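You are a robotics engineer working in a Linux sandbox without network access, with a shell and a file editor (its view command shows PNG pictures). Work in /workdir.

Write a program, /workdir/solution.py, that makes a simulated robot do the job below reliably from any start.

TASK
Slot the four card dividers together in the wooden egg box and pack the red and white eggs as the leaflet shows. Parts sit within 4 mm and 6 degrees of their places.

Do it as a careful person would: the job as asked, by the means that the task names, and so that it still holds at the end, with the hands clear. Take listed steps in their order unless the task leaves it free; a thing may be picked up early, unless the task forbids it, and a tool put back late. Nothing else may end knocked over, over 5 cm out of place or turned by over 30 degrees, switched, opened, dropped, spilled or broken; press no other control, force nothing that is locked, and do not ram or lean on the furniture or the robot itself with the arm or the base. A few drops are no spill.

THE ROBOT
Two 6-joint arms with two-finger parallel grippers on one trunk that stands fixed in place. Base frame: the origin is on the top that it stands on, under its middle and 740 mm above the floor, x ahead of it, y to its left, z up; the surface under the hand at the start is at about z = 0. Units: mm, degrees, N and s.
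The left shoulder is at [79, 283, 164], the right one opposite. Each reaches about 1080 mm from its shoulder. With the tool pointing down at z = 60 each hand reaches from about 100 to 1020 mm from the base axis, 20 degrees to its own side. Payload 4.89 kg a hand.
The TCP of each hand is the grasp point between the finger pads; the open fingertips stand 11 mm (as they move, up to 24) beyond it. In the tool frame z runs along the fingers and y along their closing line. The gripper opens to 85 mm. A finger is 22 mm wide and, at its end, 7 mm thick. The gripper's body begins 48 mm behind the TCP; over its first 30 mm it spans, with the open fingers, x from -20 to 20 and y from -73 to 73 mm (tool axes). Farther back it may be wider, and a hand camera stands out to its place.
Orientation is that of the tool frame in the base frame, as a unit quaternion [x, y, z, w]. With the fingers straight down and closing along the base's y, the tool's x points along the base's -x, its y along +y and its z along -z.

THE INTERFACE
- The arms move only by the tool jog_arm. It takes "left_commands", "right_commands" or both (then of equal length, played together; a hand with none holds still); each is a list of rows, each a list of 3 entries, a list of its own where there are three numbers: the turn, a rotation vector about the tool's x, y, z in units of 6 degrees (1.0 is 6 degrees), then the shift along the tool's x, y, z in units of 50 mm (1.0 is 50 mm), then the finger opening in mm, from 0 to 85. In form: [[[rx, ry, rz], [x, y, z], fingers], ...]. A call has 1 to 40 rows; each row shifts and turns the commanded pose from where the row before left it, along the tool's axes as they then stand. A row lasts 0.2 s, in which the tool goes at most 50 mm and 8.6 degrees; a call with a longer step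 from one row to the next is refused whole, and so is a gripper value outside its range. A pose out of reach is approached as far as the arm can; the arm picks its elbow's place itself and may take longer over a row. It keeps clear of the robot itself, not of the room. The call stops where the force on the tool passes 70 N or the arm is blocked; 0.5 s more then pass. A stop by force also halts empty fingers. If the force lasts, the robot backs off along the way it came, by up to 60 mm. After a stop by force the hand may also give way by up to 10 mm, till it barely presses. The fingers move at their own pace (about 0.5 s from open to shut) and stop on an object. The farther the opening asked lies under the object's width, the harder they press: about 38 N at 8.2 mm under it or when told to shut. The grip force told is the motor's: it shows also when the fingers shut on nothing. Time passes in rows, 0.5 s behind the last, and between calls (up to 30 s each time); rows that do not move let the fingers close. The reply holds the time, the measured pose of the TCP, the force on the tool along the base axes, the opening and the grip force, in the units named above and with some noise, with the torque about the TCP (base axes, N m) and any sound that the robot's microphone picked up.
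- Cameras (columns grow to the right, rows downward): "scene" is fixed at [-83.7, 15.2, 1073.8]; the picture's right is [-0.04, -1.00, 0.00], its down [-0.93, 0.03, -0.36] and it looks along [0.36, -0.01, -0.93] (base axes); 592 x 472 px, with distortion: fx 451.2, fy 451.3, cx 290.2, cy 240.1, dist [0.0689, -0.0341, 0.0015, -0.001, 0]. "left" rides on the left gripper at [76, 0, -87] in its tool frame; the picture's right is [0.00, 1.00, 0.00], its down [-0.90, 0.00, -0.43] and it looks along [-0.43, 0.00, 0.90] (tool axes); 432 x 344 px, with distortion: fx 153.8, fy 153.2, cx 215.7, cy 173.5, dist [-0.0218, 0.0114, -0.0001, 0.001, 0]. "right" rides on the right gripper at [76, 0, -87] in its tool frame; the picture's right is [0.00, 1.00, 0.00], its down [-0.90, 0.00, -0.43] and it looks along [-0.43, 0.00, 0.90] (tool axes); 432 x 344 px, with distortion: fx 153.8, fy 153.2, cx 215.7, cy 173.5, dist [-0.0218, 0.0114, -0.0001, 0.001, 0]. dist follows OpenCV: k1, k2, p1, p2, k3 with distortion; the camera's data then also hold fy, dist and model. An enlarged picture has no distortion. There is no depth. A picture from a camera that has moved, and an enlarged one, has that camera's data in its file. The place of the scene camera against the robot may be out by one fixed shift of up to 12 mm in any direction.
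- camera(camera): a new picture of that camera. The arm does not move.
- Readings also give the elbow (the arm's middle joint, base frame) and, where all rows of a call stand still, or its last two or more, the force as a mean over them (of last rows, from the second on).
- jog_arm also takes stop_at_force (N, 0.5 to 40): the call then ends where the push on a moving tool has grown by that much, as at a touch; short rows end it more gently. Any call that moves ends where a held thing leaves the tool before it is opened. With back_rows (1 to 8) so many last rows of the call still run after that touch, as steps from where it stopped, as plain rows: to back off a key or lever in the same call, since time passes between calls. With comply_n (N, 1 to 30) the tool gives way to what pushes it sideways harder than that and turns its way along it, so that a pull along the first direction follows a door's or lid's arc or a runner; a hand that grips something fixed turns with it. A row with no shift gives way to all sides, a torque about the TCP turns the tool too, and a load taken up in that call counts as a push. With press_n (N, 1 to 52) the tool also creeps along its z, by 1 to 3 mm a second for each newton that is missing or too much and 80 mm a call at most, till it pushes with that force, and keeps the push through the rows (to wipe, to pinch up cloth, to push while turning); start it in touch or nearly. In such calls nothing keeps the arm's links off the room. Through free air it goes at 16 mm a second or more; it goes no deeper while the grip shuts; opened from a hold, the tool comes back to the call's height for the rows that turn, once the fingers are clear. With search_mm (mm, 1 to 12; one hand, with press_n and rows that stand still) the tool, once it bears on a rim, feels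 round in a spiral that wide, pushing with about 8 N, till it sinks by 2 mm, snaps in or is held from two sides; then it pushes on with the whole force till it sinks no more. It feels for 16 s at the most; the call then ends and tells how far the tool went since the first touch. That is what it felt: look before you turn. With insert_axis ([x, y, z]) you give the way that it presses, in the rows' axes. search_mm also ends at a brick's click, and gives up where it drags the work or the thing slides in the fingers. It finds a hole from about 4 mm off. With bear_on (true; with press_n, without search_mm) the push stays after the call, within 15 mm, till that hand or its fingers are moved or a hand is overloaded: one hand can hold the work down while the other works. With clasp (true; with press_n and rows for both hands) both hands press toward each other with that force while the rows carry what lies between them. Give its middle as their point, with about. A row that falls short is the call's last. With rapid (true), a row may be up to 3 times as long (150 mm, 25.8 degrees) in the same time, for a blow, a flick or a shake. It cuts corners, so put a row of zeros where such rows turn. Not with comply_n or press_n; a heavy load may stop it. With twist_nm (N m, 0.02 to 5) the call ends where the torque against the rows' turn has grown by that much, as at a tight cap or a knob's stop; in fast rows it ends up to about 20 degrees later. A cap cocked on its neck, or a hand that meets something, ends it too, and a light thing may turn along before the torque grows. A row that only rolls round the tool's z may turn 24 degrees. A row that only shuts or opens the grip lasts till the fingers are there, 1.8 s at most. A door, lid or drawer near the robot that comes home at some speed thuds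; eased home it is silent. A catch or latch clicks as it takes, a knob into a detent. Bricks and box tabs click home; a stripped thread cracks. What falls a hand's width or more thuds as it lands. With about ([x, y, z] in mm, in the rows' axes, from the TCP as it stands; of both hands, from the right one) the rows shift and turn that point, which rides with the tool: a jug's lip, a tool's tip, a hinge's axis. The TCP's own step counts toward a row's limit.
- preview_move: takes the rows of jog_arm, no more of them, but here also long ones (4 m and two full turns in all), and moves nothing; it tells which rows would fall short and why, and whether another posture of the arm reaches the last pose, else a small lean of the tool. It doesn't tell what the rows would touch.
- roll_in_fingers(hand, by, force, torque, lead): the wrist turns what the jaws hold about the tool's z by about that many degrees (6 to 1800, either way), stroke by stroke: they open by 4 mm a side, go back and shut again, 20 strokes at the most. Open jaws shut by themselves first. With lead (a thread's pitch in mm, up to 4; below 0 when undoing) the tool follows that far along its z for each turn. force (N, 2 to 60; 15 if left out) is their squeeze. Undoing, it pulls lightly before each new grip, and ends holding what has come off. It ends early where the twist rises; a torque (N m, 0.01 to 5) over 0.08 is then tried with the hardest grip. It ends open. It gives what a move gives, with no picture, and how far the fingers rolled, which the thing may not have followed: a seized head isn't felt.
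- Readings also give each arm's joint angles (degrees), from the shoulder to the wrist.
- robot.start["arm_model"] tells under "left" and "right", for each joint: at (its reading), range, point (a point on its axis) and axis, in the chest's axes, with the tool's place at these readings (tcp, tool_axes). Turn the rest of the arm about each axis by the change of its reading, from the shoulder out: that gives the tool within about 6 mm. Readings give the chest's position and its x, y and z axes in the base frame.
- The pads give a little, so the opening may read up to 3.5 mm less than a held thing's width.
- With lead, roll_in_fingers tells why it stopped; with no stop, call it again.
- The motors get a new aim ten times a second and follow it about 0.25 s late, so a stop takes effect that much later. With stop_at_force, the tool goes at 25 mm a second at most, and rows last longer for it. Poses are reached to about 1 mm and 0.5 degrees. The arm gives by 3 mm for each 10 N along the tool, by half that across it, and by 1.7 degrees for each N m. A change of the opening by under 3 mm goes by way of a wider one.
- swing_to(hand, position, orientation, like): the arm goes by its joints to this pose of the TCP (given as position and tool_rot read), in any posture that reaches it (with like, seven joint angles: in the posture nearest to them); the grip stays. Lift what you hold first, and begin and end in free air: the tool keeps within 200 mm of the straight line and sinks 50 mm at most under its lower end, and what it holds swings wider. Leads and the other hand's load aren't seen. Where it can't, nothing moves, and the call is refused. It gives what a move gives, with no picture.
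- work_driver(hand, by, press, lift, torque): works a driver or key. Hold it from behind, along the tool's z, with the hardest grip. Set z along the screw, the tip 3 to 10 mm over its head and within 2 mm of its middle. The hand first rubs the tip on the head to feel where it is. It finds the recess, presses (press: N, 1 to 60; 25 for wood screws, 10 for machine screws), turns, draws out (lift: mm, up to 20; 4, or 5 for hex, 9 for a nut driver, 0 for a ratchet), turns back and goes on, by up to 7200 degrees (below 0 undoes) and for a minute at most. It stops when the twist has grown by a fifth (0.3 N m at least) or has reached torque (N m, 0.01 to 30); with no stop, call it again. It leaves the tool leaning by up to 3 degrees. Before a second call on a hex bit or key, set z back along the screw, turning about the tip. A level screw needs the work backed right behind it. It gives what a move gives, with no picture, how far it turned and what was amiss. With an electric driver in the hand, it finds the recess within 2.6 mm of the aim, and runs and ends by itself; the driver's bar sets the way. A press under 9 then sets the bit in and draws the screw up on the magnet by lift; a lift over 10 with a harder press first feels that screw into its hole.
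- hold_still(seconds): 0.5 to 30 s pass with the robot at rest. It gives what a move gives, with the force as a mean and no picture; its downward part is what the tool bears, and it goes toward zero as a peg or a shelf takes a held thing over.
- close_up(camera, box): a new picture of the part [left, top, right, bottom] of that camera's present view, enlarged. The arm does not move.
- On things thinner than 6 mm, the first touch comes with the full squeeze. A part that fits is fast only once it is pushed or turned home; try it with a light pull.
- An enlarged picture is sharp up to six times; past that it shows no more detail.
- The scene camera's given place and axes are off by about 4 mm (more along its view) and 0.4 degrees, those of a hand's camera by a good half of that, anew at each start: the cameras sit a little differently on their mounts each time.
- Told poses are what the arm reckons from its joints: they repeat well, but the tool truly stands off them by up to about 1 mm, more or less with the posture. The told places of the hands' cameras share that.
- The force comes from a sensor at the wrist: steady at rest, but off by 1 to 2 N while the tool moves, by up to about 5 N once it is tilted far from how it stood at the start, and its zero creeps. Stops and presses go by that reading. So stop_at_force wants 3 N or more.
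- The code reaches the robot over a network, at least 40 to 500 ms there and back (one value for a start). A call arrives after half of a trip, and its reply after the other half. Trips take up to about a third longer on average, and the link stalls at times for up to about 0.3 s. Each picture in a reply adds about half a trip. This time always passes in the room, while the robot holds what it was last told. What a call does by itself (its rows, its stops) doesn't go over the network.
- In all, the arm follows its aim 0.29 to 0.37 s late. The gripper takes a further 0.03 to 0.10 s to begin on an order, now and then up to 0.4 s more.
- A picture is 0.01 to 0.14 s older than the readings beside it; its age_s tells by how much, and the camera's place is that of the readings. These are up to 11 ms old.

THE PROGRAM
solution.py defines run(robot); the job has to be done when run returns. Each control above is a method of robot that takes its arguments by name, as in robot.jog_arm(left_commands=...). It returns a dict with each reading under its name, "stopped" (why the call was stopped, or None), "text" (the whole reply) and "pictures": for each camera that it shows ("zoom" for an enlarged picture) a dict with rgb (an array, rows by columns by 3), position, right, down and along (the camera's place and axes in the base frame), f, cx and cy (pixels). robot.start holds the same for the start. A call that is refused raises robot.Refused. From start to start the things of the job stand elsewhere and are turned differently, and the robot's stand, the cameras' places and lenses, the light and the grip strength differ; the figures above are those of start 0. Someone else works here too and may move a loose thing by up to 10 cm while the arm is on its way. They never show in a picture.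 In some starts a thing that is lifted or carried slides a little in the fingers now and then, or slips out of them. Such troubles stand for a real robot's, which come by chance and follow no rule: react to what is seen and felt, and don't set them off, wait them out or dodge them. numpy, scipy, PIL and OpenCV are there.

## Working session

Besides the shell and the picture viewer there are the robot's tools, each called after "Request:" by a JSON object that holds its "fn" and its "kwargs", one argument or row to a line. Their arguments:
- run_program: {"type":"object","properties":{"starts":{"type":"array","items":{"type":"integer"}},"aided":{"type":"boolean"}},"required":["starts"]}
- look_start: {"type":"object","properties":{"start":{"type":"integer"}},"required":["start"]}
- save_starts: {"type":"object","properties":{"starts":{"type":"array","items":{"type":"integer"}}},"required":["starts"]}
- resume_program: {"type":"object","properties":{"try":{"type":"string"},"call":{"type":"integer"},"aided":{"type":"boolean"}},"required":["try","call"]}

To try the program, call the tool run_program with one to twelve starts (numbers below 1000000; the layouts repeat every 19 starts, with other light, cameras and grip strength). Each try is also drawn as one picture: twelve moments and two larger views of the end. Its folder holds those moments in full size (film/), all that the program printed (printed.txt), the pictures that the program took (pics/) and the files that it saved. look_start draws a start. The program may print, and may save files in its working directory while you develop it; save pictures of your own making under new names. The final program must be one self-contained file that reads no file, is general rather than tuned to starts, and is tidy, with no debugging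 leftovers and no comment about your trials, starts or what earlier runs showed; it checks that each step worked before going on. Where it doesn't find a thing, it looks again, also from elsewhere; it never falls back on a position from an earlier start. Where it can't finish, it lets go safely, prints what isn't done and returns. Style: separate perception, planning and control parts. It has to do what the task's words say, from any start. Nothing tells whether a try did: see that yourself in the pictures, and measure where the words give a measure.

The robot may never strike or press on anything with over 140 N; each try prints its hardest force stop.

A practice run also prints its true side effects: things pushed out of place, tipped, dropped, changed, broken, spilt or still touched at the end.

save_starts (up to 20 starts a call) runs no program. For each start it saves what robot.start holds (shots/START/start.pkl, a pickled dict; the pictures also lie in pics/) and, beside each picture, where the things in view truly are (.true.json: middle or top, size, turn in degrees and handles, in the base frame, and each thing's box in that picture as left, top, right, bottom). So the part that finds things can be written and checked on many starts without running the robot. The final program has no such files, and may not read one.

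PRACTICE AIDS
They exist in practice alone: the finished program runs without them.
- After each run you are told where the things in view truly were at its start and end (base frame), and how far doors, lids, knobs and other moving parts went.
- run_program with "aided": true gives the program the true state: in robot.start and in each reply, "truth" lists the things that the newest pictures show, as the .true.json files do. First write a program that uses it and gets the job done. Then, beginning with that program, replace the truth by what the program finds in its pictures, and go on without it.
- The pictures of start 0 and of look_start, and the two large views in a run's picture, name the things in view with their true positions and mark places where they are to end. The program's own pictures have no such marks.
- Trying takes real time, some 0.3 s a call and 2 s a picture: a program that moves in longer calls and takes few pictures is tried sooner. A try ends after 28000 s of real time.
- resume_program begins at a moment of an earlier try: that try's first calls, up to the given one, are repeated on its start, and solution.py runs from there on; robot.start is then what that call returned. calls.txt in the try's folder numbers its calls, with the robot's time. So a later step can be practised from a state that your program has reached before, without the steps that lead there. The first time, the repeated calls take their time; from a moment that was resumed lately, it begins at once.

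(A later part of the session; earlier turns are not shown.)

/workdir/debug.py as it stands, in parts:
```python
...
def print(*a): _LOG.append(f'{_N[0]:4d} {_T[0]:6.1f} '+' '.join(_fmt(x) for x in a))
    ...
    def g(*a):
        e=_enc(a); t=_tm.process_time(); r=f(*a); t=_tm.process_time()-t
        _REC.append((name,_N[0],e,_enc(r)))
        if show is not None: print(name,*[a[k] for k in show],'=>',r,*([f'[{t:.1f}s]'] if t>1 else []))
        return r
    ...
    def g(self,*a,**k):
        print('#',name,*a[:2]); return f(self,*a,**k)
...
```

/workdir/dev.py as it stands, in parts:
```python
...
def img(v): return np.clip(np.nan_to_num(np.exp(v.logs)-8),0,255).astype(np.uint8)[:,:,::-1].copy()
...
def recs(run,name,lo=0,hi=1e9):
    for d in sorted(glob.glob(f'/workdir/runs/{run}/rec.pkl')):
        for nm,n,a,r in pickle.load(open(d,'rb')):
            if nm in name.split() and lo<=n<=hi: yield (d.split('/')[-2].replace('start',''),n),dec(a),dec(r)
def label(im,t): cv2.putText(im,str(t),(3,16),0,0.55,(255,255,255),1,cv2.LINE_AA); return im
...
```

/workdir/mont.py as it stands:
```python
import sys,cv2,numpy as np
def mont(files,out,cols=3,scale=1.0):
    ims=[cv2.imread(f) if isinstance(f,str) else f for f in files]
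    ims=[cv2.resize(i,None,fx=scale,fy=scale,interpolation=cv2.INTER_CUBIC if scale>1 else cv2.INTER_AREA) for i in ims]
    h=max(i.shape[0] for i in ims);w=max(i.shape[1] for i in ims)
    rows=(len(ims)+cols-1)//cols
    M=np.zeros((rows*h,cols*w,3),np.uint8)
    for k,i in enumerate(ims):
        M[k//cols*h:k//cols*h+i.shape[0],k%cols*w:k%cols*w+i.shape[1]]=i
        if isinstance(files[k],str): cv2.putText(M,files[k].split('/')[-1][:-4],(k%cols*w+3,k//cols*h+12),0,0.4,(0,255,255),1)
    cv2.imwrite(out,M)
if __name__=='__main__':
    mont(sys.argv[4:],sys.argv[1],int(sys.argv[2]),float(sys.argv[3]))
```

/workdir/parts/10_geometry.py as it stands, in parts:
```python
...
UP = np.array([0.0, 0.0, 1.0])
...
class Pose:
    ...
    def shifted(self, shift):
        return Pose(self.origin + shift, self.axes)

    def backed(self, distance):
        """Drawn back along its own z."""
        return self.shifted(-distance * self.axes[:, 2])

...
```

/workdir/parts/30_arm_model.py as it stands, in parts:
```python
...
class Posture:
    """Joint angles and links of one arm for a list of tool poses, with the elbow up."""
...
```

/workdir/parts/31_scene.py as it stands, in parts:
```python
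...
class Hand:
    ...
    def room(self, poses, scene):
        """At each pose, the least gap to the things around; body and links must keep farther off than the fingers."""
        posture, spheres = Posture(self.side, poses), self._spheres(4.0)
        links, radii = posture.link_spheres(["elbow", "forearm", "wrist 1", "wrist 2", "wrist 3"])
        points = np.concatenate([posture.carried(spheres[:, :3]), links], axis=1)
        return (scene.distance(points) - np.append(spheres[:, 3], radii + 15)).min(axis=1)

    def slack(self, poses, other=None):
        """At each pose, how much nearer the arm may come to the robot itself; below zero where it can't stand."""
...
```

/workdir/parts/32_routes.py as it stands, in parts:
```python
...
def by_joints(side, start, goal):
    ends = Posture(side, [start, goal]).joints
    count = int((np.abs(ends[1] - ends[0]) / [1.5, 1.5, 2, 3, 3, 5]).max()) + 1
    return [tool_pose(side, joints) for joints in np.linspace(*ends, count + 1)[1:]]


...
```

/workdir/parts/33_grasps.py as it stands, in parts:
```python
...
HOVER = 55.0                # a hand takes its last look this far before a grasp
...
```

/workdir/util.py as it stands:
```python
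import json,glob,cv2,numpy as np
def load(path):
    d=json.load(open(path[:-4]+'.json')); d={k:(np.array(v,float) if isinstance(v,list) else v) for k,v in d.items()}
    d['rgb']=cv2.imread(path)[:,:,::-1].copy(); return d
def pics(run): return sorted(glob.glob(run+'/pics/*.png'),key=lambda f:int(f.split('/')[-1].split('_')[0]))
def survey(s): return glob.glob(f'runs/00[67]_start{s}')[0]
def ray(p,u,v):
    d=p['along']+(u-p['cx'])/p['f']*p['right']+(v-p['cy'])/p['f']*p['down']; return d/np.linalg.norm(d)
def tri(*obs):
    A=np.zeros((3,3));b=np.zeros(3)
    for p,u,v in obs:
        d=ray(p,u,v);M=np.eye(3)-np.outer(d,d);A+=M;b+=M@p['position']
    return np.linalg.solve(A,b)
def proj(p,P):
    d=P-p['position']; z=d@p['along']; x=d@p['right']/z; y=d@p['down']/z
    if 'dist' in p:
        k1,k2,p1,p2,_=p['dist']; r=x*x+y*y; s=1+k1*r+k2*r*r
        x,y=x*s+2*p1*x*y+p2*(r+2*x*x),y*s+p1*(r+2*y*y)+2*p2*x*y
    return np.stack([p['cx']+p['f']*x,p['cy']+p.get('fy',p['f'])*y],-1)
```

Request:
{"fn": "run_program", "kwargs": {
  "starts": [12,6,1],
  "aided": true
}}

```text
start 12: the program ran to its end; ended at 782 s after 615 calls; force stops 0; side effects: none; picture: runs/011_start12/film.png
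truly, at the start (base frame, mm): wooden egg box middle [302.0, 90.0, 21.0], turned -90.0 degrees; card divider middle [244.0, 317.0, 22.0], turned -76.0 degrees; card divider middle [285.0, 327.0, 22.0], turned -76.0 degrees; card divider middle [326.0, 337.0, 22.0], turned -76.0 degrees; card divider middle [367.0, 346.0, 22.0], turned -76.0 degrees; red salted egg middle [171.0, -78.0, 29.0], turned -21.0 degrees; red salted egg middle [246.0, -326.0, 29.0], turned -94.0 degrees; red salted egg middle [164.0, 35.0, 29.0], turned 53.0 degrees; red salted egg middle [481.0, -219.0, 21.0], turned 73.0 degrees; red salted egg middle [418.0, -11.0, 20.0], turned -179.0 degrees; white boiled egg middle [540.0, -136.0, 29.0], turned -36.0 degrees; white boiled egg middle [447.0, 28.0, 29.0], turned 82.0 degrees; white boiled egg middle [162.0, -148.0, 29.0], turned 83.0 degrees; white boiled egg middle [563.0, -293.0, 29.0], turned -26.0 degrees; egg leaflet middle [608.0, 189.0, 133.0], turned -94.0 degrees; pulp egg tray middle [312.0, -155.0, 8.0], turned -90.0 degrees
truly, at the end (base frame, mm): wooden egg box middle [302.0, 90.0, 21.0], turned -90.0 degrees; card divider middle [276.0, 90.0, 28.0], turned -90.0 degrees; card divider middle [302.0, 65.0, 28.0], turned 180.0 degrees; card divider middle [328.0, 90.0, 28.0], turned -90.0 degrees; card divider middle [302.0, 116.0, 28.0], turned -180.0 degrees; red salted egg middle [247.0, 139.0, 43.0], turned 91.0 degrees; red salted egg middle [246.0, -326.0, 29.0], turned -94.0 degrees; red salted egg middle [353.0, 142.0, 43.0], turned 27.0 degrees; red salted egg middle [481.0, -219.0, 21.0], turned 73.0 degrees; red salted egg middle [418.0, -11.0, 20.0], turned -179.0 degrees; white boiled egg middle [540.0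, -136.0, 29.0], turned -36.0 degrees; white boiled egg middle [447.0, 28.0, 29.0], turned 82.0 degrees; white boiled egg middle [162.0, -148.0, 29.0], turned 83.0 degrees; white boiled egg middle [563.0, -293.0, 29.0], turned -26.0 degrees; egg leaflet middle [608.0, 189.0, 133.0], turned -94.0 degrees; yellow t-shirt middle [343.0, -437.0, 32.0], its own corners (two of the hem, then the upper outer ends) [[347.0, -516.0, 1.0], [339.0, -444.0, 1.0], [441.0, -388.0, 1.0], [266.0, -492.0, 1.0]], the middle of its top edge [365.0, -353.0, 5.0], 21% lying open
 198  283.1 Looking again: the place in the box can't be reached.
 225  313.5 Looking again: the place in the box can't be reached.
 252  343.9 Looking again: the place in the box can't be reached.
 279  374.1 Looking again: the place in the box can't be reached.
 306  404.6 Looking again: the place in the box can't be reached.
 333  434.9 Looking again: the place in the box can't be reached.
 360  465.5 Looking again: the place in the box can't be reached.
 380  488.2 !! (stopped in row 5 (right hand): the held thing left the tool; the commanded pose is now the measured one)
 615  782.0 Not done: 0 dividers and 8 eggs are not in their places. cpu 103 wall 862

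start 6: the program ran to its end; ended at 1325 s after 965 calls; force stops 0; side effects: none; picture: runs/011_start6/film.png
truly, at the start (base frame, mm): wooden egg box middle [333.0, 68.0, 21.0], turned 172.0 degrees; card divider middle [189.0, 275.0, 22.0], turned -90.0 degrees; card divider middle [231.0, 275.0, 22.0], turned -90.0 degrees; card divider middle [273.0, 275.0, 22.0], turned -90.0 degrees; card divider middle [315.0, 275.0, 22.0], turned -90.0 degrees; red salted egg middle [59.0, -200.0, 20.0], turned -162.0 degrees; red salted egg middle [218.0, -389.0, 21.0], turned 128.0 degrees; red salted egg middle [72.0, -127.0, 29.0], turned -114.0 degrees; red salted egg middle [102.0, -23.0, 29.0], turned 16.0 degrees; red salted egg middle [302.0, -73.0, 29.0], turned -103.0 degrees; white boiled egg middle [308.0, -356.0, 29.0], turned 170.0 degrees; white boiled egg middle [115.0, -246.0, 20.0], turned -5.0 degrees; white boiled egg middle [435.0, -225.0, 29.0], turned -17.0 degrees; white boiled egg middle [417.0, -106.0, 29.0], turned -41.0 degrees; egg leaflet middle [569.0, 36.0, 133.0], turned -90.0 degrees
truly, at the end (base frame, mm): wooden egg box middle [333.0, 68.0, 21.0], turned 172.0 degrees; card divider middle [189.0, 275.0, 22.0], turned -90.0 degrees; card divider middle [231.0, 275.0, 22.0], turned -90.0 degrees; card divider middle [337.0, 93.0, 28.0], turned 172.0 degrees; card divider middle [315.0, 275.0, 22.0], turned -90.0 degrees; red salted egg middle [59.0, -200.0, 20.0], turned -162.0 degrees; red salted egg middle [218.0, -389.0, 21.0], turned 128.0 degrees; red salted egg middle [72.0, -127.0, 29.0], turned -114.0 degrees; red salted egg middle [102.0, -23.0, 29.0], turned 16.0 degrees; red salted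 egg middle [302.0, -73.0, 29.0], turned -103.0 degrees; white boiled egg middle [308.0, -356.0, 29.0], turned 170.0 degrees; white boiled egg middle [115.0, -246.0, 20.0], turned -5.0 degrees; white boiled egg middle [435.0, -225.0, 29.0], turned -17.0 degrees; white boiled egg middle [417.0, -106.0, 29.0], turned -41.0 degrees; yellow t-shirt middle [293.0, -487.0, 32.0], its own corners (two of the hem, then the upper outer ends) [[297.0, -566.0, 1.0], [289.0, -494.0, 1.0], [391.0, -438.0, 1.0], [216.0, -542.0, 1.0]], the middle of its top edge [315.0, -403.0, 5.0], 21% lying open
 115  168.0 Looking again: the left hand has no clear way.
 158  227.8 Looking again: the left hand has no clear way.
 205  292.7 Looking again: the left hand has no clear way.
 248  354.6 Looking again: the left hand has no clear way.
 295  419.2 Looking again: the left hand has no clear way.
 338  480.6 Looking again: the left hand has no clear way.
 381  541.0 Looking again: the left hand has no clear way.
 426  602.9 Looking again: the left hand has no clear way.
 965 1324.7 Not done: 3 dividers and 9 eggs are not in their places. cpu 151 wall 1626

start 1: the program ran to its end; ended at 2295 s after 2803 calls; force stops 0; side effects: none; picture: runs/011_start1/film.png
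truly, at the start (base frame, mm): wooden egg box middle [252.0, 40.0, 21.0], turned -90.0 degrees; card divider middle [187.0, 287.0, 22.0], turned -75.0 degrees; card divider middle [227.0, 297.0, 22.0], turned -75.0 degrees; card divider middle [268.0, 308.0, 22.0], turned -75.0 degrees; card divider middle [309.0, 319.0, 22.0], turned -75.0 degrees; red salted egg middle [422.0, 24.0, 29.0], turned -2.0 degrees; red salted egg middle [106.0, -142.0, 29.0], turned -134.0 degrees; red salted egg middle [44.0, -258.0, 23.0], turned -9.0 degrees; red salted egg middle [413.0, -132.0, 29.0], turned -127.0 degrees; red salted egg middle [449.0, -243.0, 29.0], turned 93.0 degrees; white boiled egg middle [103.0, -214.0, 29.0], turned 8.0 degrees; white boiled egg middle [118.0, 11.0, 29.0], turned -31.0 degrees; white boiled egg middle [431.0, -204.0, 21.0], turned -89.0 degrees; white boiled egg middle [338.0, -84.0, 29.0], turned -93.0 degrees; egg leaflet middle [567.0, 67.0, 133.0], turned -89.0 degrees; pulp egg tray middle [262.0, -205.0, 8.0], turned -90.0 degrees
truly, at the end (base frame, mm): wooden egg box middle [252.0, 40.0, 21.0], turned -90.0 degrees; card divider middle [187.0, 287.0, 22.0], turned -75.0 degrees; card divider middle [227.0, 297.0, 22.0], turned -75.0 degrees; card divider middle [256.0, 302.0, 18.0], turned -75.0 degrees; card divider middle [309.0, 319.0, 22.0], turned -75.0 degrees; red salted egg middle [422.0, 24.0, 29.0], turned -2.0 degrees; red salted egg middle [106.0, -142.0, 29.0], turned -134.0 degrees; red salted egg middle [44.0, -258.0, 23.0], turned -9.0 degrees; red salted egg middle [413.0, -132.0, 29.0], turned -127.0 degrees; red salted egg middle [449.0, -243.0, 29.0], turned 93.0 degrees; white boiled egg middle [103.0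, -214.0, 29.0], turned 8.0 degrees; white boiled egg middle [118.0, 11.0, 29.0], turned -31.0 degrees; white boiled egg middle [431.0, -204.0, 21.0], turned -89.0 degrees; white boiled egg middle [338.0, -84.0, 29.0], turned -93.0 degrees; yellow t-shirt middle [293.0, -487.0, 32.0], its own corners (two of the hem, then the upper outer ends) [[297.0, -566.0, 1.0], [289.0, -494.0, 1.0], [391.0, -438.0, 1.0], [216.0, -542.0, 1.0]], the middle of its top edge [315.0, -403.0, 5.0], 21% lying open
  89   89.9 !! (stopped in row 10 (left hand): the held thing left the tool; the commanded pose is now the measured one)
  89   89.9 Looking again: the left hand has lost what it held.
 231  214.0 Looking again: no card is there that can be taken.
 371  331.6 Looking again: no card is there that can be taken.
 512  449.2 Looking again: no card is there that can be taken.
 656  559.9 Looking again: no card is there that can be taken.
 799  667.5 Looking again: no card is there that can be taken.
 939  773.7 Looking again: no card is there that can be taken.
2803 2294.7 Not done: 4 dividers and 9 eggs are not in their places. cpu 633 wall 3210
```

```bash
cd /workdir; cat > lg.sh <<'E'
#!/bin/sh
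# lg.sh run lo hi [nojog]
awk -v a=$2 -v b=$3 '$1>=a && $1<=b' runs/$1/log.txt | { [ -n "$4" ] && grep -v "   jog" || cat; } | sed 's/\([0-9]\.[0-9]\)0\b/\1/g; s/  */ /g' | cut -c1-${W:-170}
E
chmod +x lg.sh; ./lg.sh 011_start1 80 90; echo; ./lg.sh 011_start12 76 200 n | grep -v notch; ./lg.sh 011_start12 377 381; echo; ./lg.sh 011_start6 98 115
```

```text
 81 78.9 jog l 21 (269.4, 309.0, 102.2) F (0.5, -0.8, -0.1) M (0.11, 0.07, 0.01) 19.5 0.0 
 82 78.9 fit_card <[268.9 308.9 36. ] y104.6> => <[268.4 308.4 36. ] y104.6>
 82 78.9 notch_contrast => 0.51
 83 80.3 jog l 2 (268.1, 308.4, 91.7) F (0.1, -0.6, 0.2) M (0.08, 0.01, 0.02) 19.5 0.0 
 84 83.3 jog l 11 6.0 (268.4, 308.3, 47.2) F (-0.4, -0.7, 0.2) M (0.08, -0.05, 0.01) 19.5 0.1 
 85 84.5 jog l 1 (268.4, 308.2, 47.2) F (0.0, -0.7, 0.1) M (0.1, 0.01, 0.01) 2.9 28.0 
 86 85.4 jog l 1 (268.4, 308.2, 47.2) F (0.0, -0.8, 0.0) M (0.11, 0.0, 0.02) 2.9 27.3 
 87 87.2 jog l 5 (268.7, 308.0, 62.1) F (0.3, -0.1, -0.5) M (0.02, 0.04, 0.0) 2.9 27.7 
 87 87.2 # slot_card left
 89 89.9 jog l 15 (273.1, 178.6, 128.9) F (0.2, 0.8, -0.8) M (-0.05, 0.02, 0.02) 0.0 26.4 STOP
 89 89.9 !! (stopped in row 10 (left hand): the held thing left the tool; the commanded pose is now the measured one)
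 89 89.9 Looking again: the left hand has lost what it held.
 89 89.9 # survey

 76 81.0 fit_card <[243. 318.1 36. ] y104.0> => <[244. 317.7 36. ] y103.4>
 76 81.0 # take_card
 76 81.0 next_card_transfer => left card<[325.7 337.5 36. ] y103.4>U g<[325.7 337.5 46.5] y-76.6> o20 -> <[ 0. 26. 42.] y0.0> c15
 79 87.3 fit_card <[325.7 337.5 36. ] y103.4> => <[325.2 337.1 36. ] y103.5>
 84 96.3 # slot_card left
 87 100.3 fit_box => <[301.1 90.7 0. ] y-90.1>
 88 100.3 held_card card<[-0.2 -0.2 10.7] y-180.0>U => card<[ 0.2 -0.2 10.7] y-180.0>U
 91 108.7 short 0.17
 93 112.4 # take_card
 93 112.4 next_card_transfer => left card<[244. 317.7 36. ] y103.4>U g<[245. 313.5 48. ] y103.4 l10> o20 -> <[ 0. -26. 42.] y0.0> c34
 96 118.6 fit_card <[244. 317.7 36. ] y103.4> => <[244.2 317.5 36. ] y103.4>
 101 127.4 # slot_card left
 104 131.4 fit_box => <[301.7 90.6 -0.1] y-90.0>
 105 131.4 held_card card<[ 2.6 -0.5 11.5] y-0.1 l10>U => card<[ 1.9 -0.5 11.4] y-0.1 l10>U
 108 139.9 short 0.22
 110 143.6 # take_card
 110 143.6 next_card_transfer => left card<[366.8 347. 36. ] y103.4>D g<[366.8 347. 46.5] y-76.6> o20 -> <[-26. 0. 42.] y90.0> c17
 113 150.5 fit_card <[366.8 347. 36. ] y103.4> => <[366.7 347.2 36. ] y103.4>
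 118 159.2 # slot_card left
 121 164.4 fit_box => <[301.5 90.9 0. ] y-90.1>
 122 164.4 held_card card<[-0.3 0.2 11.2] y179.9>D => card<[ 0.3 0.2 11.2] y179.9>D
 125 172.8 short 1.36
 127 176.5 # take_card
 127 176.5 next_card_transfer => left card<[284.8 327.5 36. ] y103.4>D g<[284.8 327.5 46.5] y-76.6> o20 -> <[26. -0. 42.] y90.0> c22
 130 181.2 fit_card <[284.8 327.5 36. ] y103.4> => <[285.1 327.5 36. ] y103.4>
 135 189.9 # slot_card left
 138 195.1 fit_box => <[301.7 91.2 0.1] y-90.1>
 139 195.1 held_card card<[ 0.7 0.1 10.8] y180.0>D => card<[ 0.8 0.1 10.8] y180.0>D
 142 202.9 short 4.13
 144 206.6 # take_egg
 144 206.6 next_egg_transfer => right R[164.4 36.5 28.6] t0 g<[164.4 36.5 51.1] y157.5> o62 -> (-1, 1) c5
 149 214.9 measure_egg R[164.4 36.5 28.6] t0 0.0 => R[164.7 34.7 29. ] t0
 154 224.5 # set_egg_down right
 157 228.3 fit_box => <[301.6 89.6 -0. ] y-90.2>
 158 228.3 held_egg R[-0.2 -0.3 23.4] t180 b-20 => R[-0.4 0.1 23.8] t180 b-135
 160 234.8 short -0.29
 163 238.3 measure_egg R[353.6 141.5 42.7] t1 14.0 => R[353. 141.6 42.6] t0
 163 238.3 # take_egg
 163 238.3 next_egg_transfer => right R[170.8 -77.1 28.5] t0 g<[170.8 -77.1 51. ] y135.3> o62 -> (-1, -1) c5
 166 242.7 measure_egg R[170.8 -77.1 28.5] t0 0.0 => R[171.5 -78.6 28.4] t0
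 171 252.3 # set_egg_down right
 174 256.2 fit_box => None
 177 259.7 search_box => <[301.6 89.6 0. ] y1.0>
 180 262.9 fit_box => <[301.8 89.7 -0.6] y-0.2>
 183 266.2 fit_box => None
 186 269.8 search_box => <[301.8 89.7 0. ] y-1.0>
 189 273.1 fit_box => <[301.8 89.8 -0.5] y-0.1>
 192 276.3 fit_box => None
 195 279.9 search_box => <[301.8 89.8 0. ] y-1.0>
 198 283.1 fit_box => <[301.7 89.8 -0.6] y-0.1>
 198 283.1 Looking again: the place in the box can't be reached.
 198 283.1 # set_egg_down right
 377 485.7 jog r 8 (316.6, 63.6, 190.0) F (-0.8, 0.5, 0.4) M (-0.08, -0.1, 0.03) 36.4 8.2 
 378 485.7 fit_box => <[301.5 89.8 -0.5] y-0.1>
 380 488.2 jog r 8 (286.8, 98.2, 164.8) F (-1.0, -0.1, 1.8) M (-0.03, -0.11, 0.0) 37.9 1.5 STOP
 380 488.2 !! (stopped in row 5 (right hand): the held thing left the tool; the commanded pose is now the measured one)
 380 488.2 Looking again: the right arm was held up on its way.
 380 488.2 # set_egg_down right

 99 136.8 jog r 11 (451.2, -470.1, 429.6) F (-0.1, -0.7, 0.5) M (0.11, -0.02, -0.01) 85.1 0.0 
 101 140.4 jog r 11 (330.6, -719.6, 378.9) F (0.3, -0.4, 0.4) M (0.08, 0.03, -0.01) 85.1 0.1 
 103 143.8 jog r 9 (150.3, -789.7, 379.3) F (0.4, -0.5, 0.5) M (0.09, 0.05, 0.0) 85.1 0.0 
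 105 148.6 jog r 17 (420.5, -330.2, 559.9) F (0.1, -1.2, 1.2) M (0.17, 0.0, -0.02) 85.1 0.1 
 107 153.0 jog l 14 (448.8, 340.4, 430.4) F (-1.3, -0.2, -0.3) M (0.02, -0.21, 0.0) 20.0 0.0 
 109 156.1 jog r 9 (450.7, -470.0, 429.8) F (0.6, -0.9, 1.1) M (0.13, 0.09, -0.01) 85.1 0.1 
 111 159.9 jog r 11 (330.5, -719.8, 380.3) F (0.6, -0.3, 0.5) M (0.04, 0.1, -0.02) 85.1 0.1 
 113 163.1 jog r 9 (150.2, -789.7, 380.3) F (0.6, -0.5, 0.4) M (0.1, 0.06, -0.02) 85.1 0.0 
 115 168.0 jog r 17 (419.3, -329.0, 559.8) F (-0.3, -1.2, 0.5) M (0.18, -0.05, 0.0) 85.1 0.1 
 115 168.0 Looking again: the left hand has no clear way.
 115 168.0 # survey
```

View /workdir/runs/011_start12/film.png

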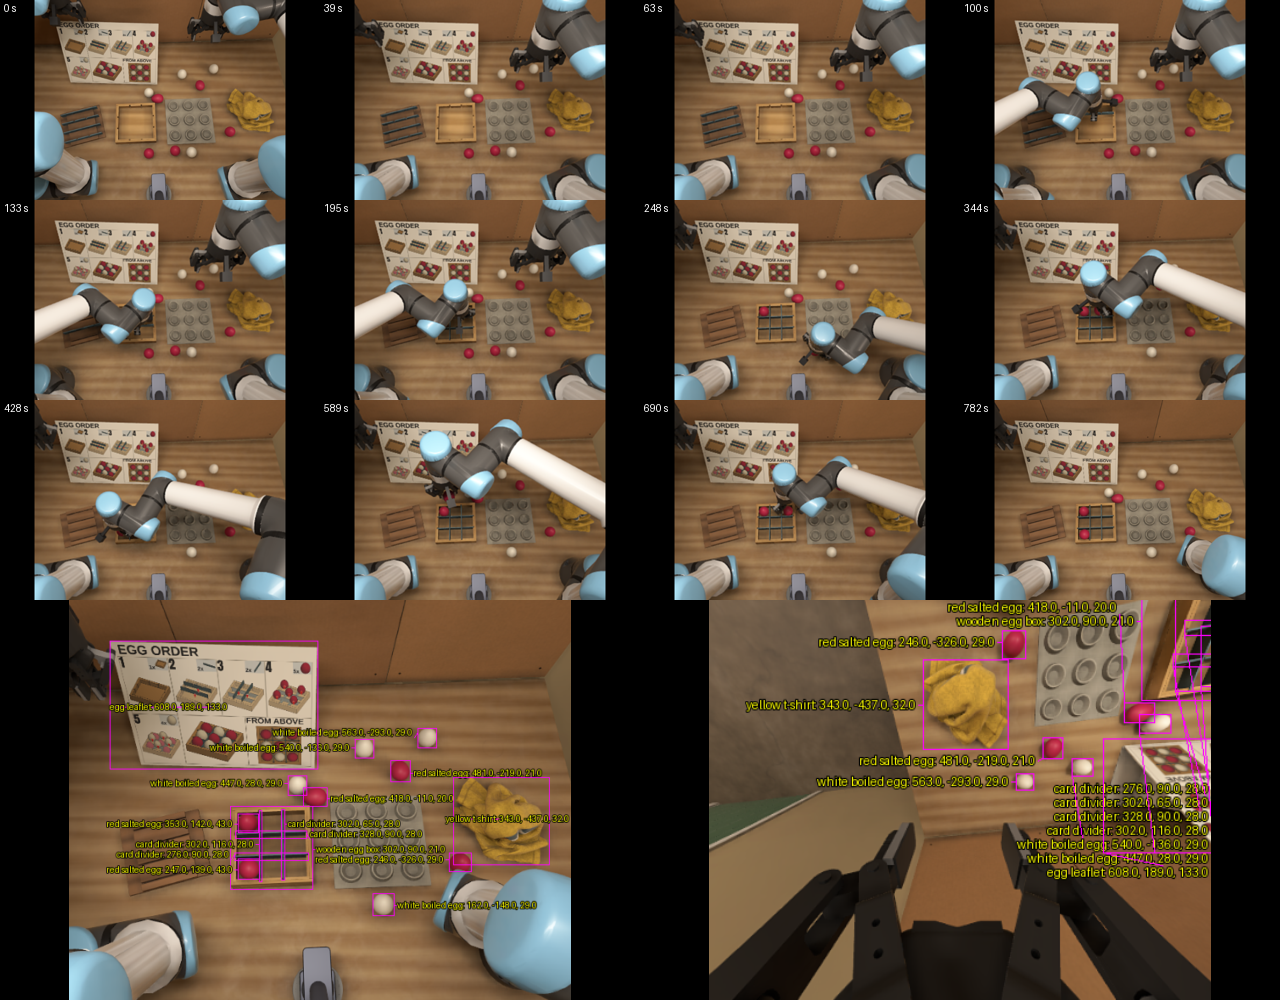

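```bash
cd /workdir && ./lg.sh 011_start12 150 400 | grep "jog r" | awk '{printf "%s:%s/%s ", $2,$(NF-1),$NF}' | cut -c1-900; echo; ./lg.sh 011_start12 123 127 | grep jog; ./lg.sh 011_start12 140 143 | grep jog; ./lg.sh 011_start6 90 98 n;  ./lg.sh 011_start1 76 80 n | tail -1; python3 - <<'E'
from dev import *
ims=[label(a[0].raw,k) for k,a,r in list(recs('011_start1','fit_card',90,200))[:4]]+[label(img(a[0]),k) for k,a,r in recs('011_start12','fit_box held_egg',157,183) if k[1]!=180]
mont(ims,'tmp/m.png',4,1)
E
```

```text
216.7:61.9/0.1 219.8:61.9/0.2 221.6:40.8/25.5 222.7:40.8/25.0 224.5:40.8/25.0 228.3:40.0/23.1 230.7:40.0/22.7 234.8:23.4/STOP 236.1:50.4/0.1 238.3:50.4/0.0 242.7:62.4/0.1 244.5:62.4/0.0 247.6:62.4/0.0 249.5:41.5/33.1 250.5:41.5/32.8 252.3:41.5/32.8 256.2:41.5/32.1 259.7:41.5/33.1 262.9:41.5/33.0 266.2:41.5/32.7 269.8:41.5/32.9 273.1:41.5/32.5 276.3:41.5/32.6 279.9:41.5/33.0 283.1:41.5/33.2 286.3:41.5/32.8 289.9:40.0/23.2 293.2:40.0/23.0 296.4:40.0/23.3 300.0:40.0/23.1 303.3:40.0/23.3 306.5:40.0/23.1 310.1:40.0/23.1 313.5:40.0/23.5 316.8:40.0/23.4 320.3:40.0/22.6 323.6:40.0/22.6 326.8:40.0/22.7 330.4:40.0/22.9 333.8:40.0/23.3 337.0:40.0/23.6 340.6:40.0/23.1 343.9:40.0/23.4 347.1:40.0/23.2 350.7:40.0/23.4 354.0:40.0/22.9 357.2:40.0/22.7 360.8:40.0/22.9 364.1:40.0/22.7 367.2:40.0/22.7 370.8:40.0/23.2 374.1:40.0/23.3 377.3:38.9/17.7 380.9:38.9/16.8 384.2:38.9/16.6 387.4:38.9/17.0 391.1:37.9/

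 123 166.5 jog l 3 (302.3, 117.1, 91.3) F (-0.2, 0.5, -0.2) M (-0.08, -0.03, 0.02) 2.9 37.9 
 124 169.5 jog l 11 5.0 (301.7, 116.6, 76.8) F (0.4, -0.6, -0.1) M (-0.02, 0.09, 0.05) 2.9 37.1 
 125 172.8 jog l 12 9.0 (302.2, 116.5, 54.6) F (-0.1, -0.1, 0.3) M (-0.06, -0.04, 0.05) 2.9 38.2 STOP
 126 174.1 jog l 1 (302.2, 116.5, 54.5) F (-0.6, 0.3, -0.3) M (-0.05, -0.07, 0.02) 16.1 0.0 
 127 176.5 jog l 8 (301.6, 116.9, 114.5) F (0.2, 0.6, -1.2) M (-0.08, 0.02, -0.01) 16.1 0.2 
 140 197.1 jog l 3 (302.9, 65.2, 90.3) F (0.0, 0.9, -0.7) M (-0.13, -0.01, 0.02) 2.9 37.7 
 141 200.2 jog l 11 5.0 (302.5, 64.8, 75.2) F (-0.3, 0.2, -0.5) M (-0.09, -0.01, 0.05) 2.9 38.1 
 142 202.9 jog l 12 9.0 (302.5, 64.6, 57.0) F (0.5, 0.7, 1.9) M (-0.11, 0.19, 0.01) 2.9 37.6 STOP
 143 204.1 jog l 1 (302.4, 64.7, 56.9) F (1.1, 0.8, 0.1) M (-0.11, 0.15, -0.01) 16.1 0.0 
 91 119.5 fit_box => <[332.9 68.9 0. ] y-7.6>
 92 119.5 held_card card<[ 0.5 0.4 11.1] y179.8>U => card<[ 0.9 0.4 11.1] y179.8>U
 95 128.7 short -0.53
 97 133.1 # take_card
 97 133.1 next_card_transfer => left card<[187.6 275.7 36. ] y90.1>U g<[187.6 271.4 48. ] y90.1 l10> o20 -> <[ 0. -26. 42.] y0.0> c52
 79 72.9 next_card_transfer => left card<[268.9 308.9 36. ] y104.6>U g<[268.9 308.9 46.5] y-75.4> o20 -> <[ 0. 26. 42.] y0.0> c29
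```

View /workdir/tmp/m.png

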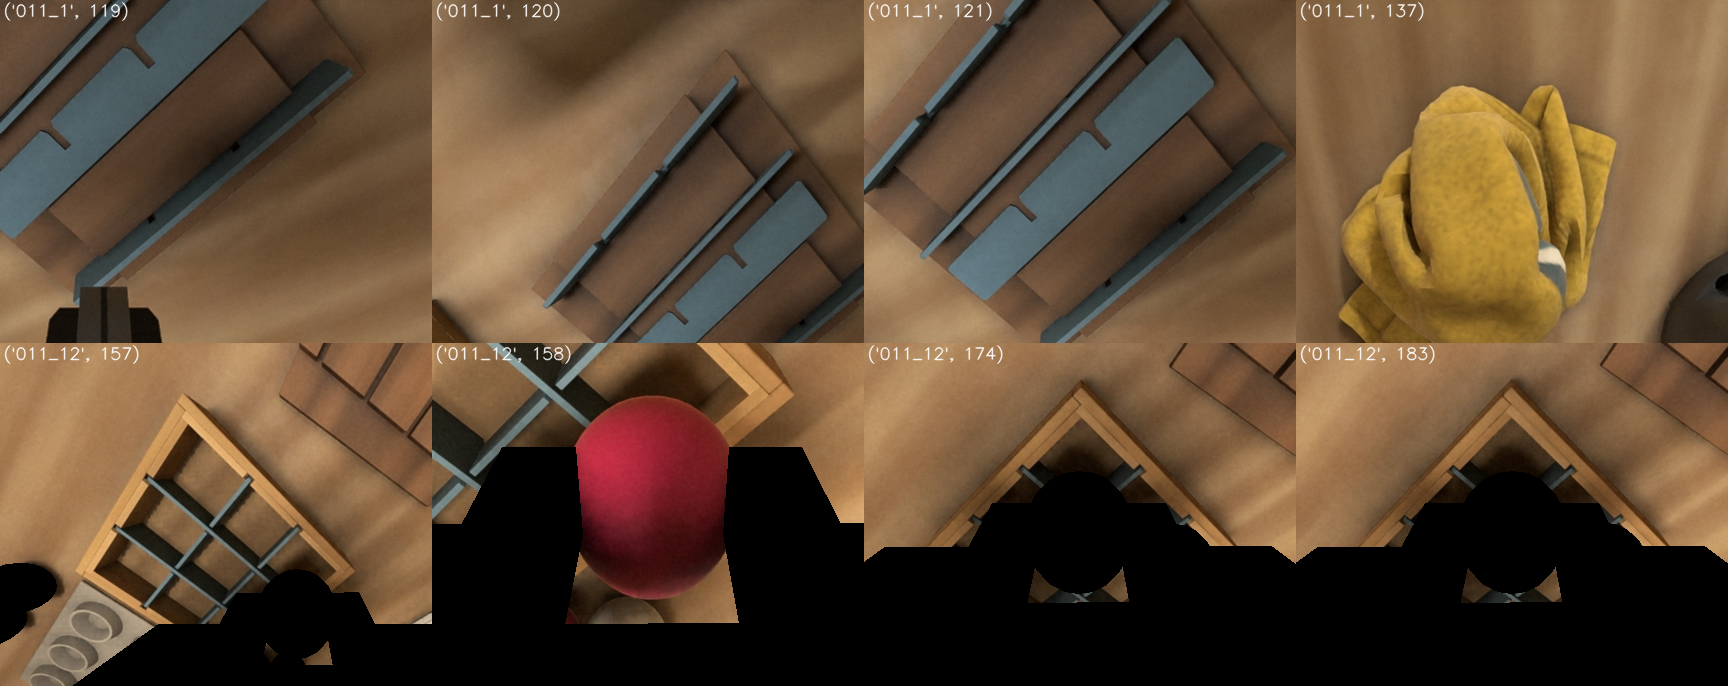

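```bash
cd /workdir && python3 - <<'E'
from dev import *
(k,a,t),=recs('011_start6','next_card_transfer',97,97)
(h,o),sc=a; h=replace(h,opening=20.); g=t.grasp.backed(HOVER)
ps=[h.pose,t.grasp,g]+[g.shifted(UP*z) for z in (20,45,70,150)]
print(h.slack(ps,o),h.room(ps,sc)); print(Posture('left',ps).joints[:3])
for f in (straight,lambda a,b:by_joints('left',a,b)):
    p=f(h.pose,g.shifted(UP*20)); print(h.slack(p,o),h.room(p,sc))
E
```

```text
[81.7  2.9 26.9 29.7 37.2 48.2 60.3] [45.1  6.4  5.6  1.6 -1.9 -4.  -5.2]
[[ 31.   -1.  128.1 127.2  89.5  23.2]
 [ 20.4 -33.3 158.6 121.8  99.4 -69.2]
 [ 23.1 -38.9 151.  108.1  99.2 -66.5]]
[81.4 81.1 80.7 80.3 79.9 79.3 78.8 78.2 77.5 76.9 73.4 70.3 67.6 65.4 63.8 62.7 56.6 43.  29.7] [44.9 45.3 45.8 47.1 47.3 47.7 48.3 48.2 48.6 49.1 43.4 37.6 31.9 26.2 20.7 15.3 10.3  5.6  1.6]
[81.3 80.8 80.4 80.  79.6 79.1 78.7 78.3 77.9 77.4 77.  76.6 76.1 75.1 72.6 70.4 68.4 66.6 65.1 63.9 63.  62.4 61.7 55.7 46.7 38.  29.7] [47.7 50.7 53.4 56.3 59.3 61.4 63.2 64.5 60.  55.5 51.2 47.  43.  39.  35.3 31.7 28.2 24.8 21.7 18.6 15.7 13.  10.4  8.   5.7  3.6  1.6]
```

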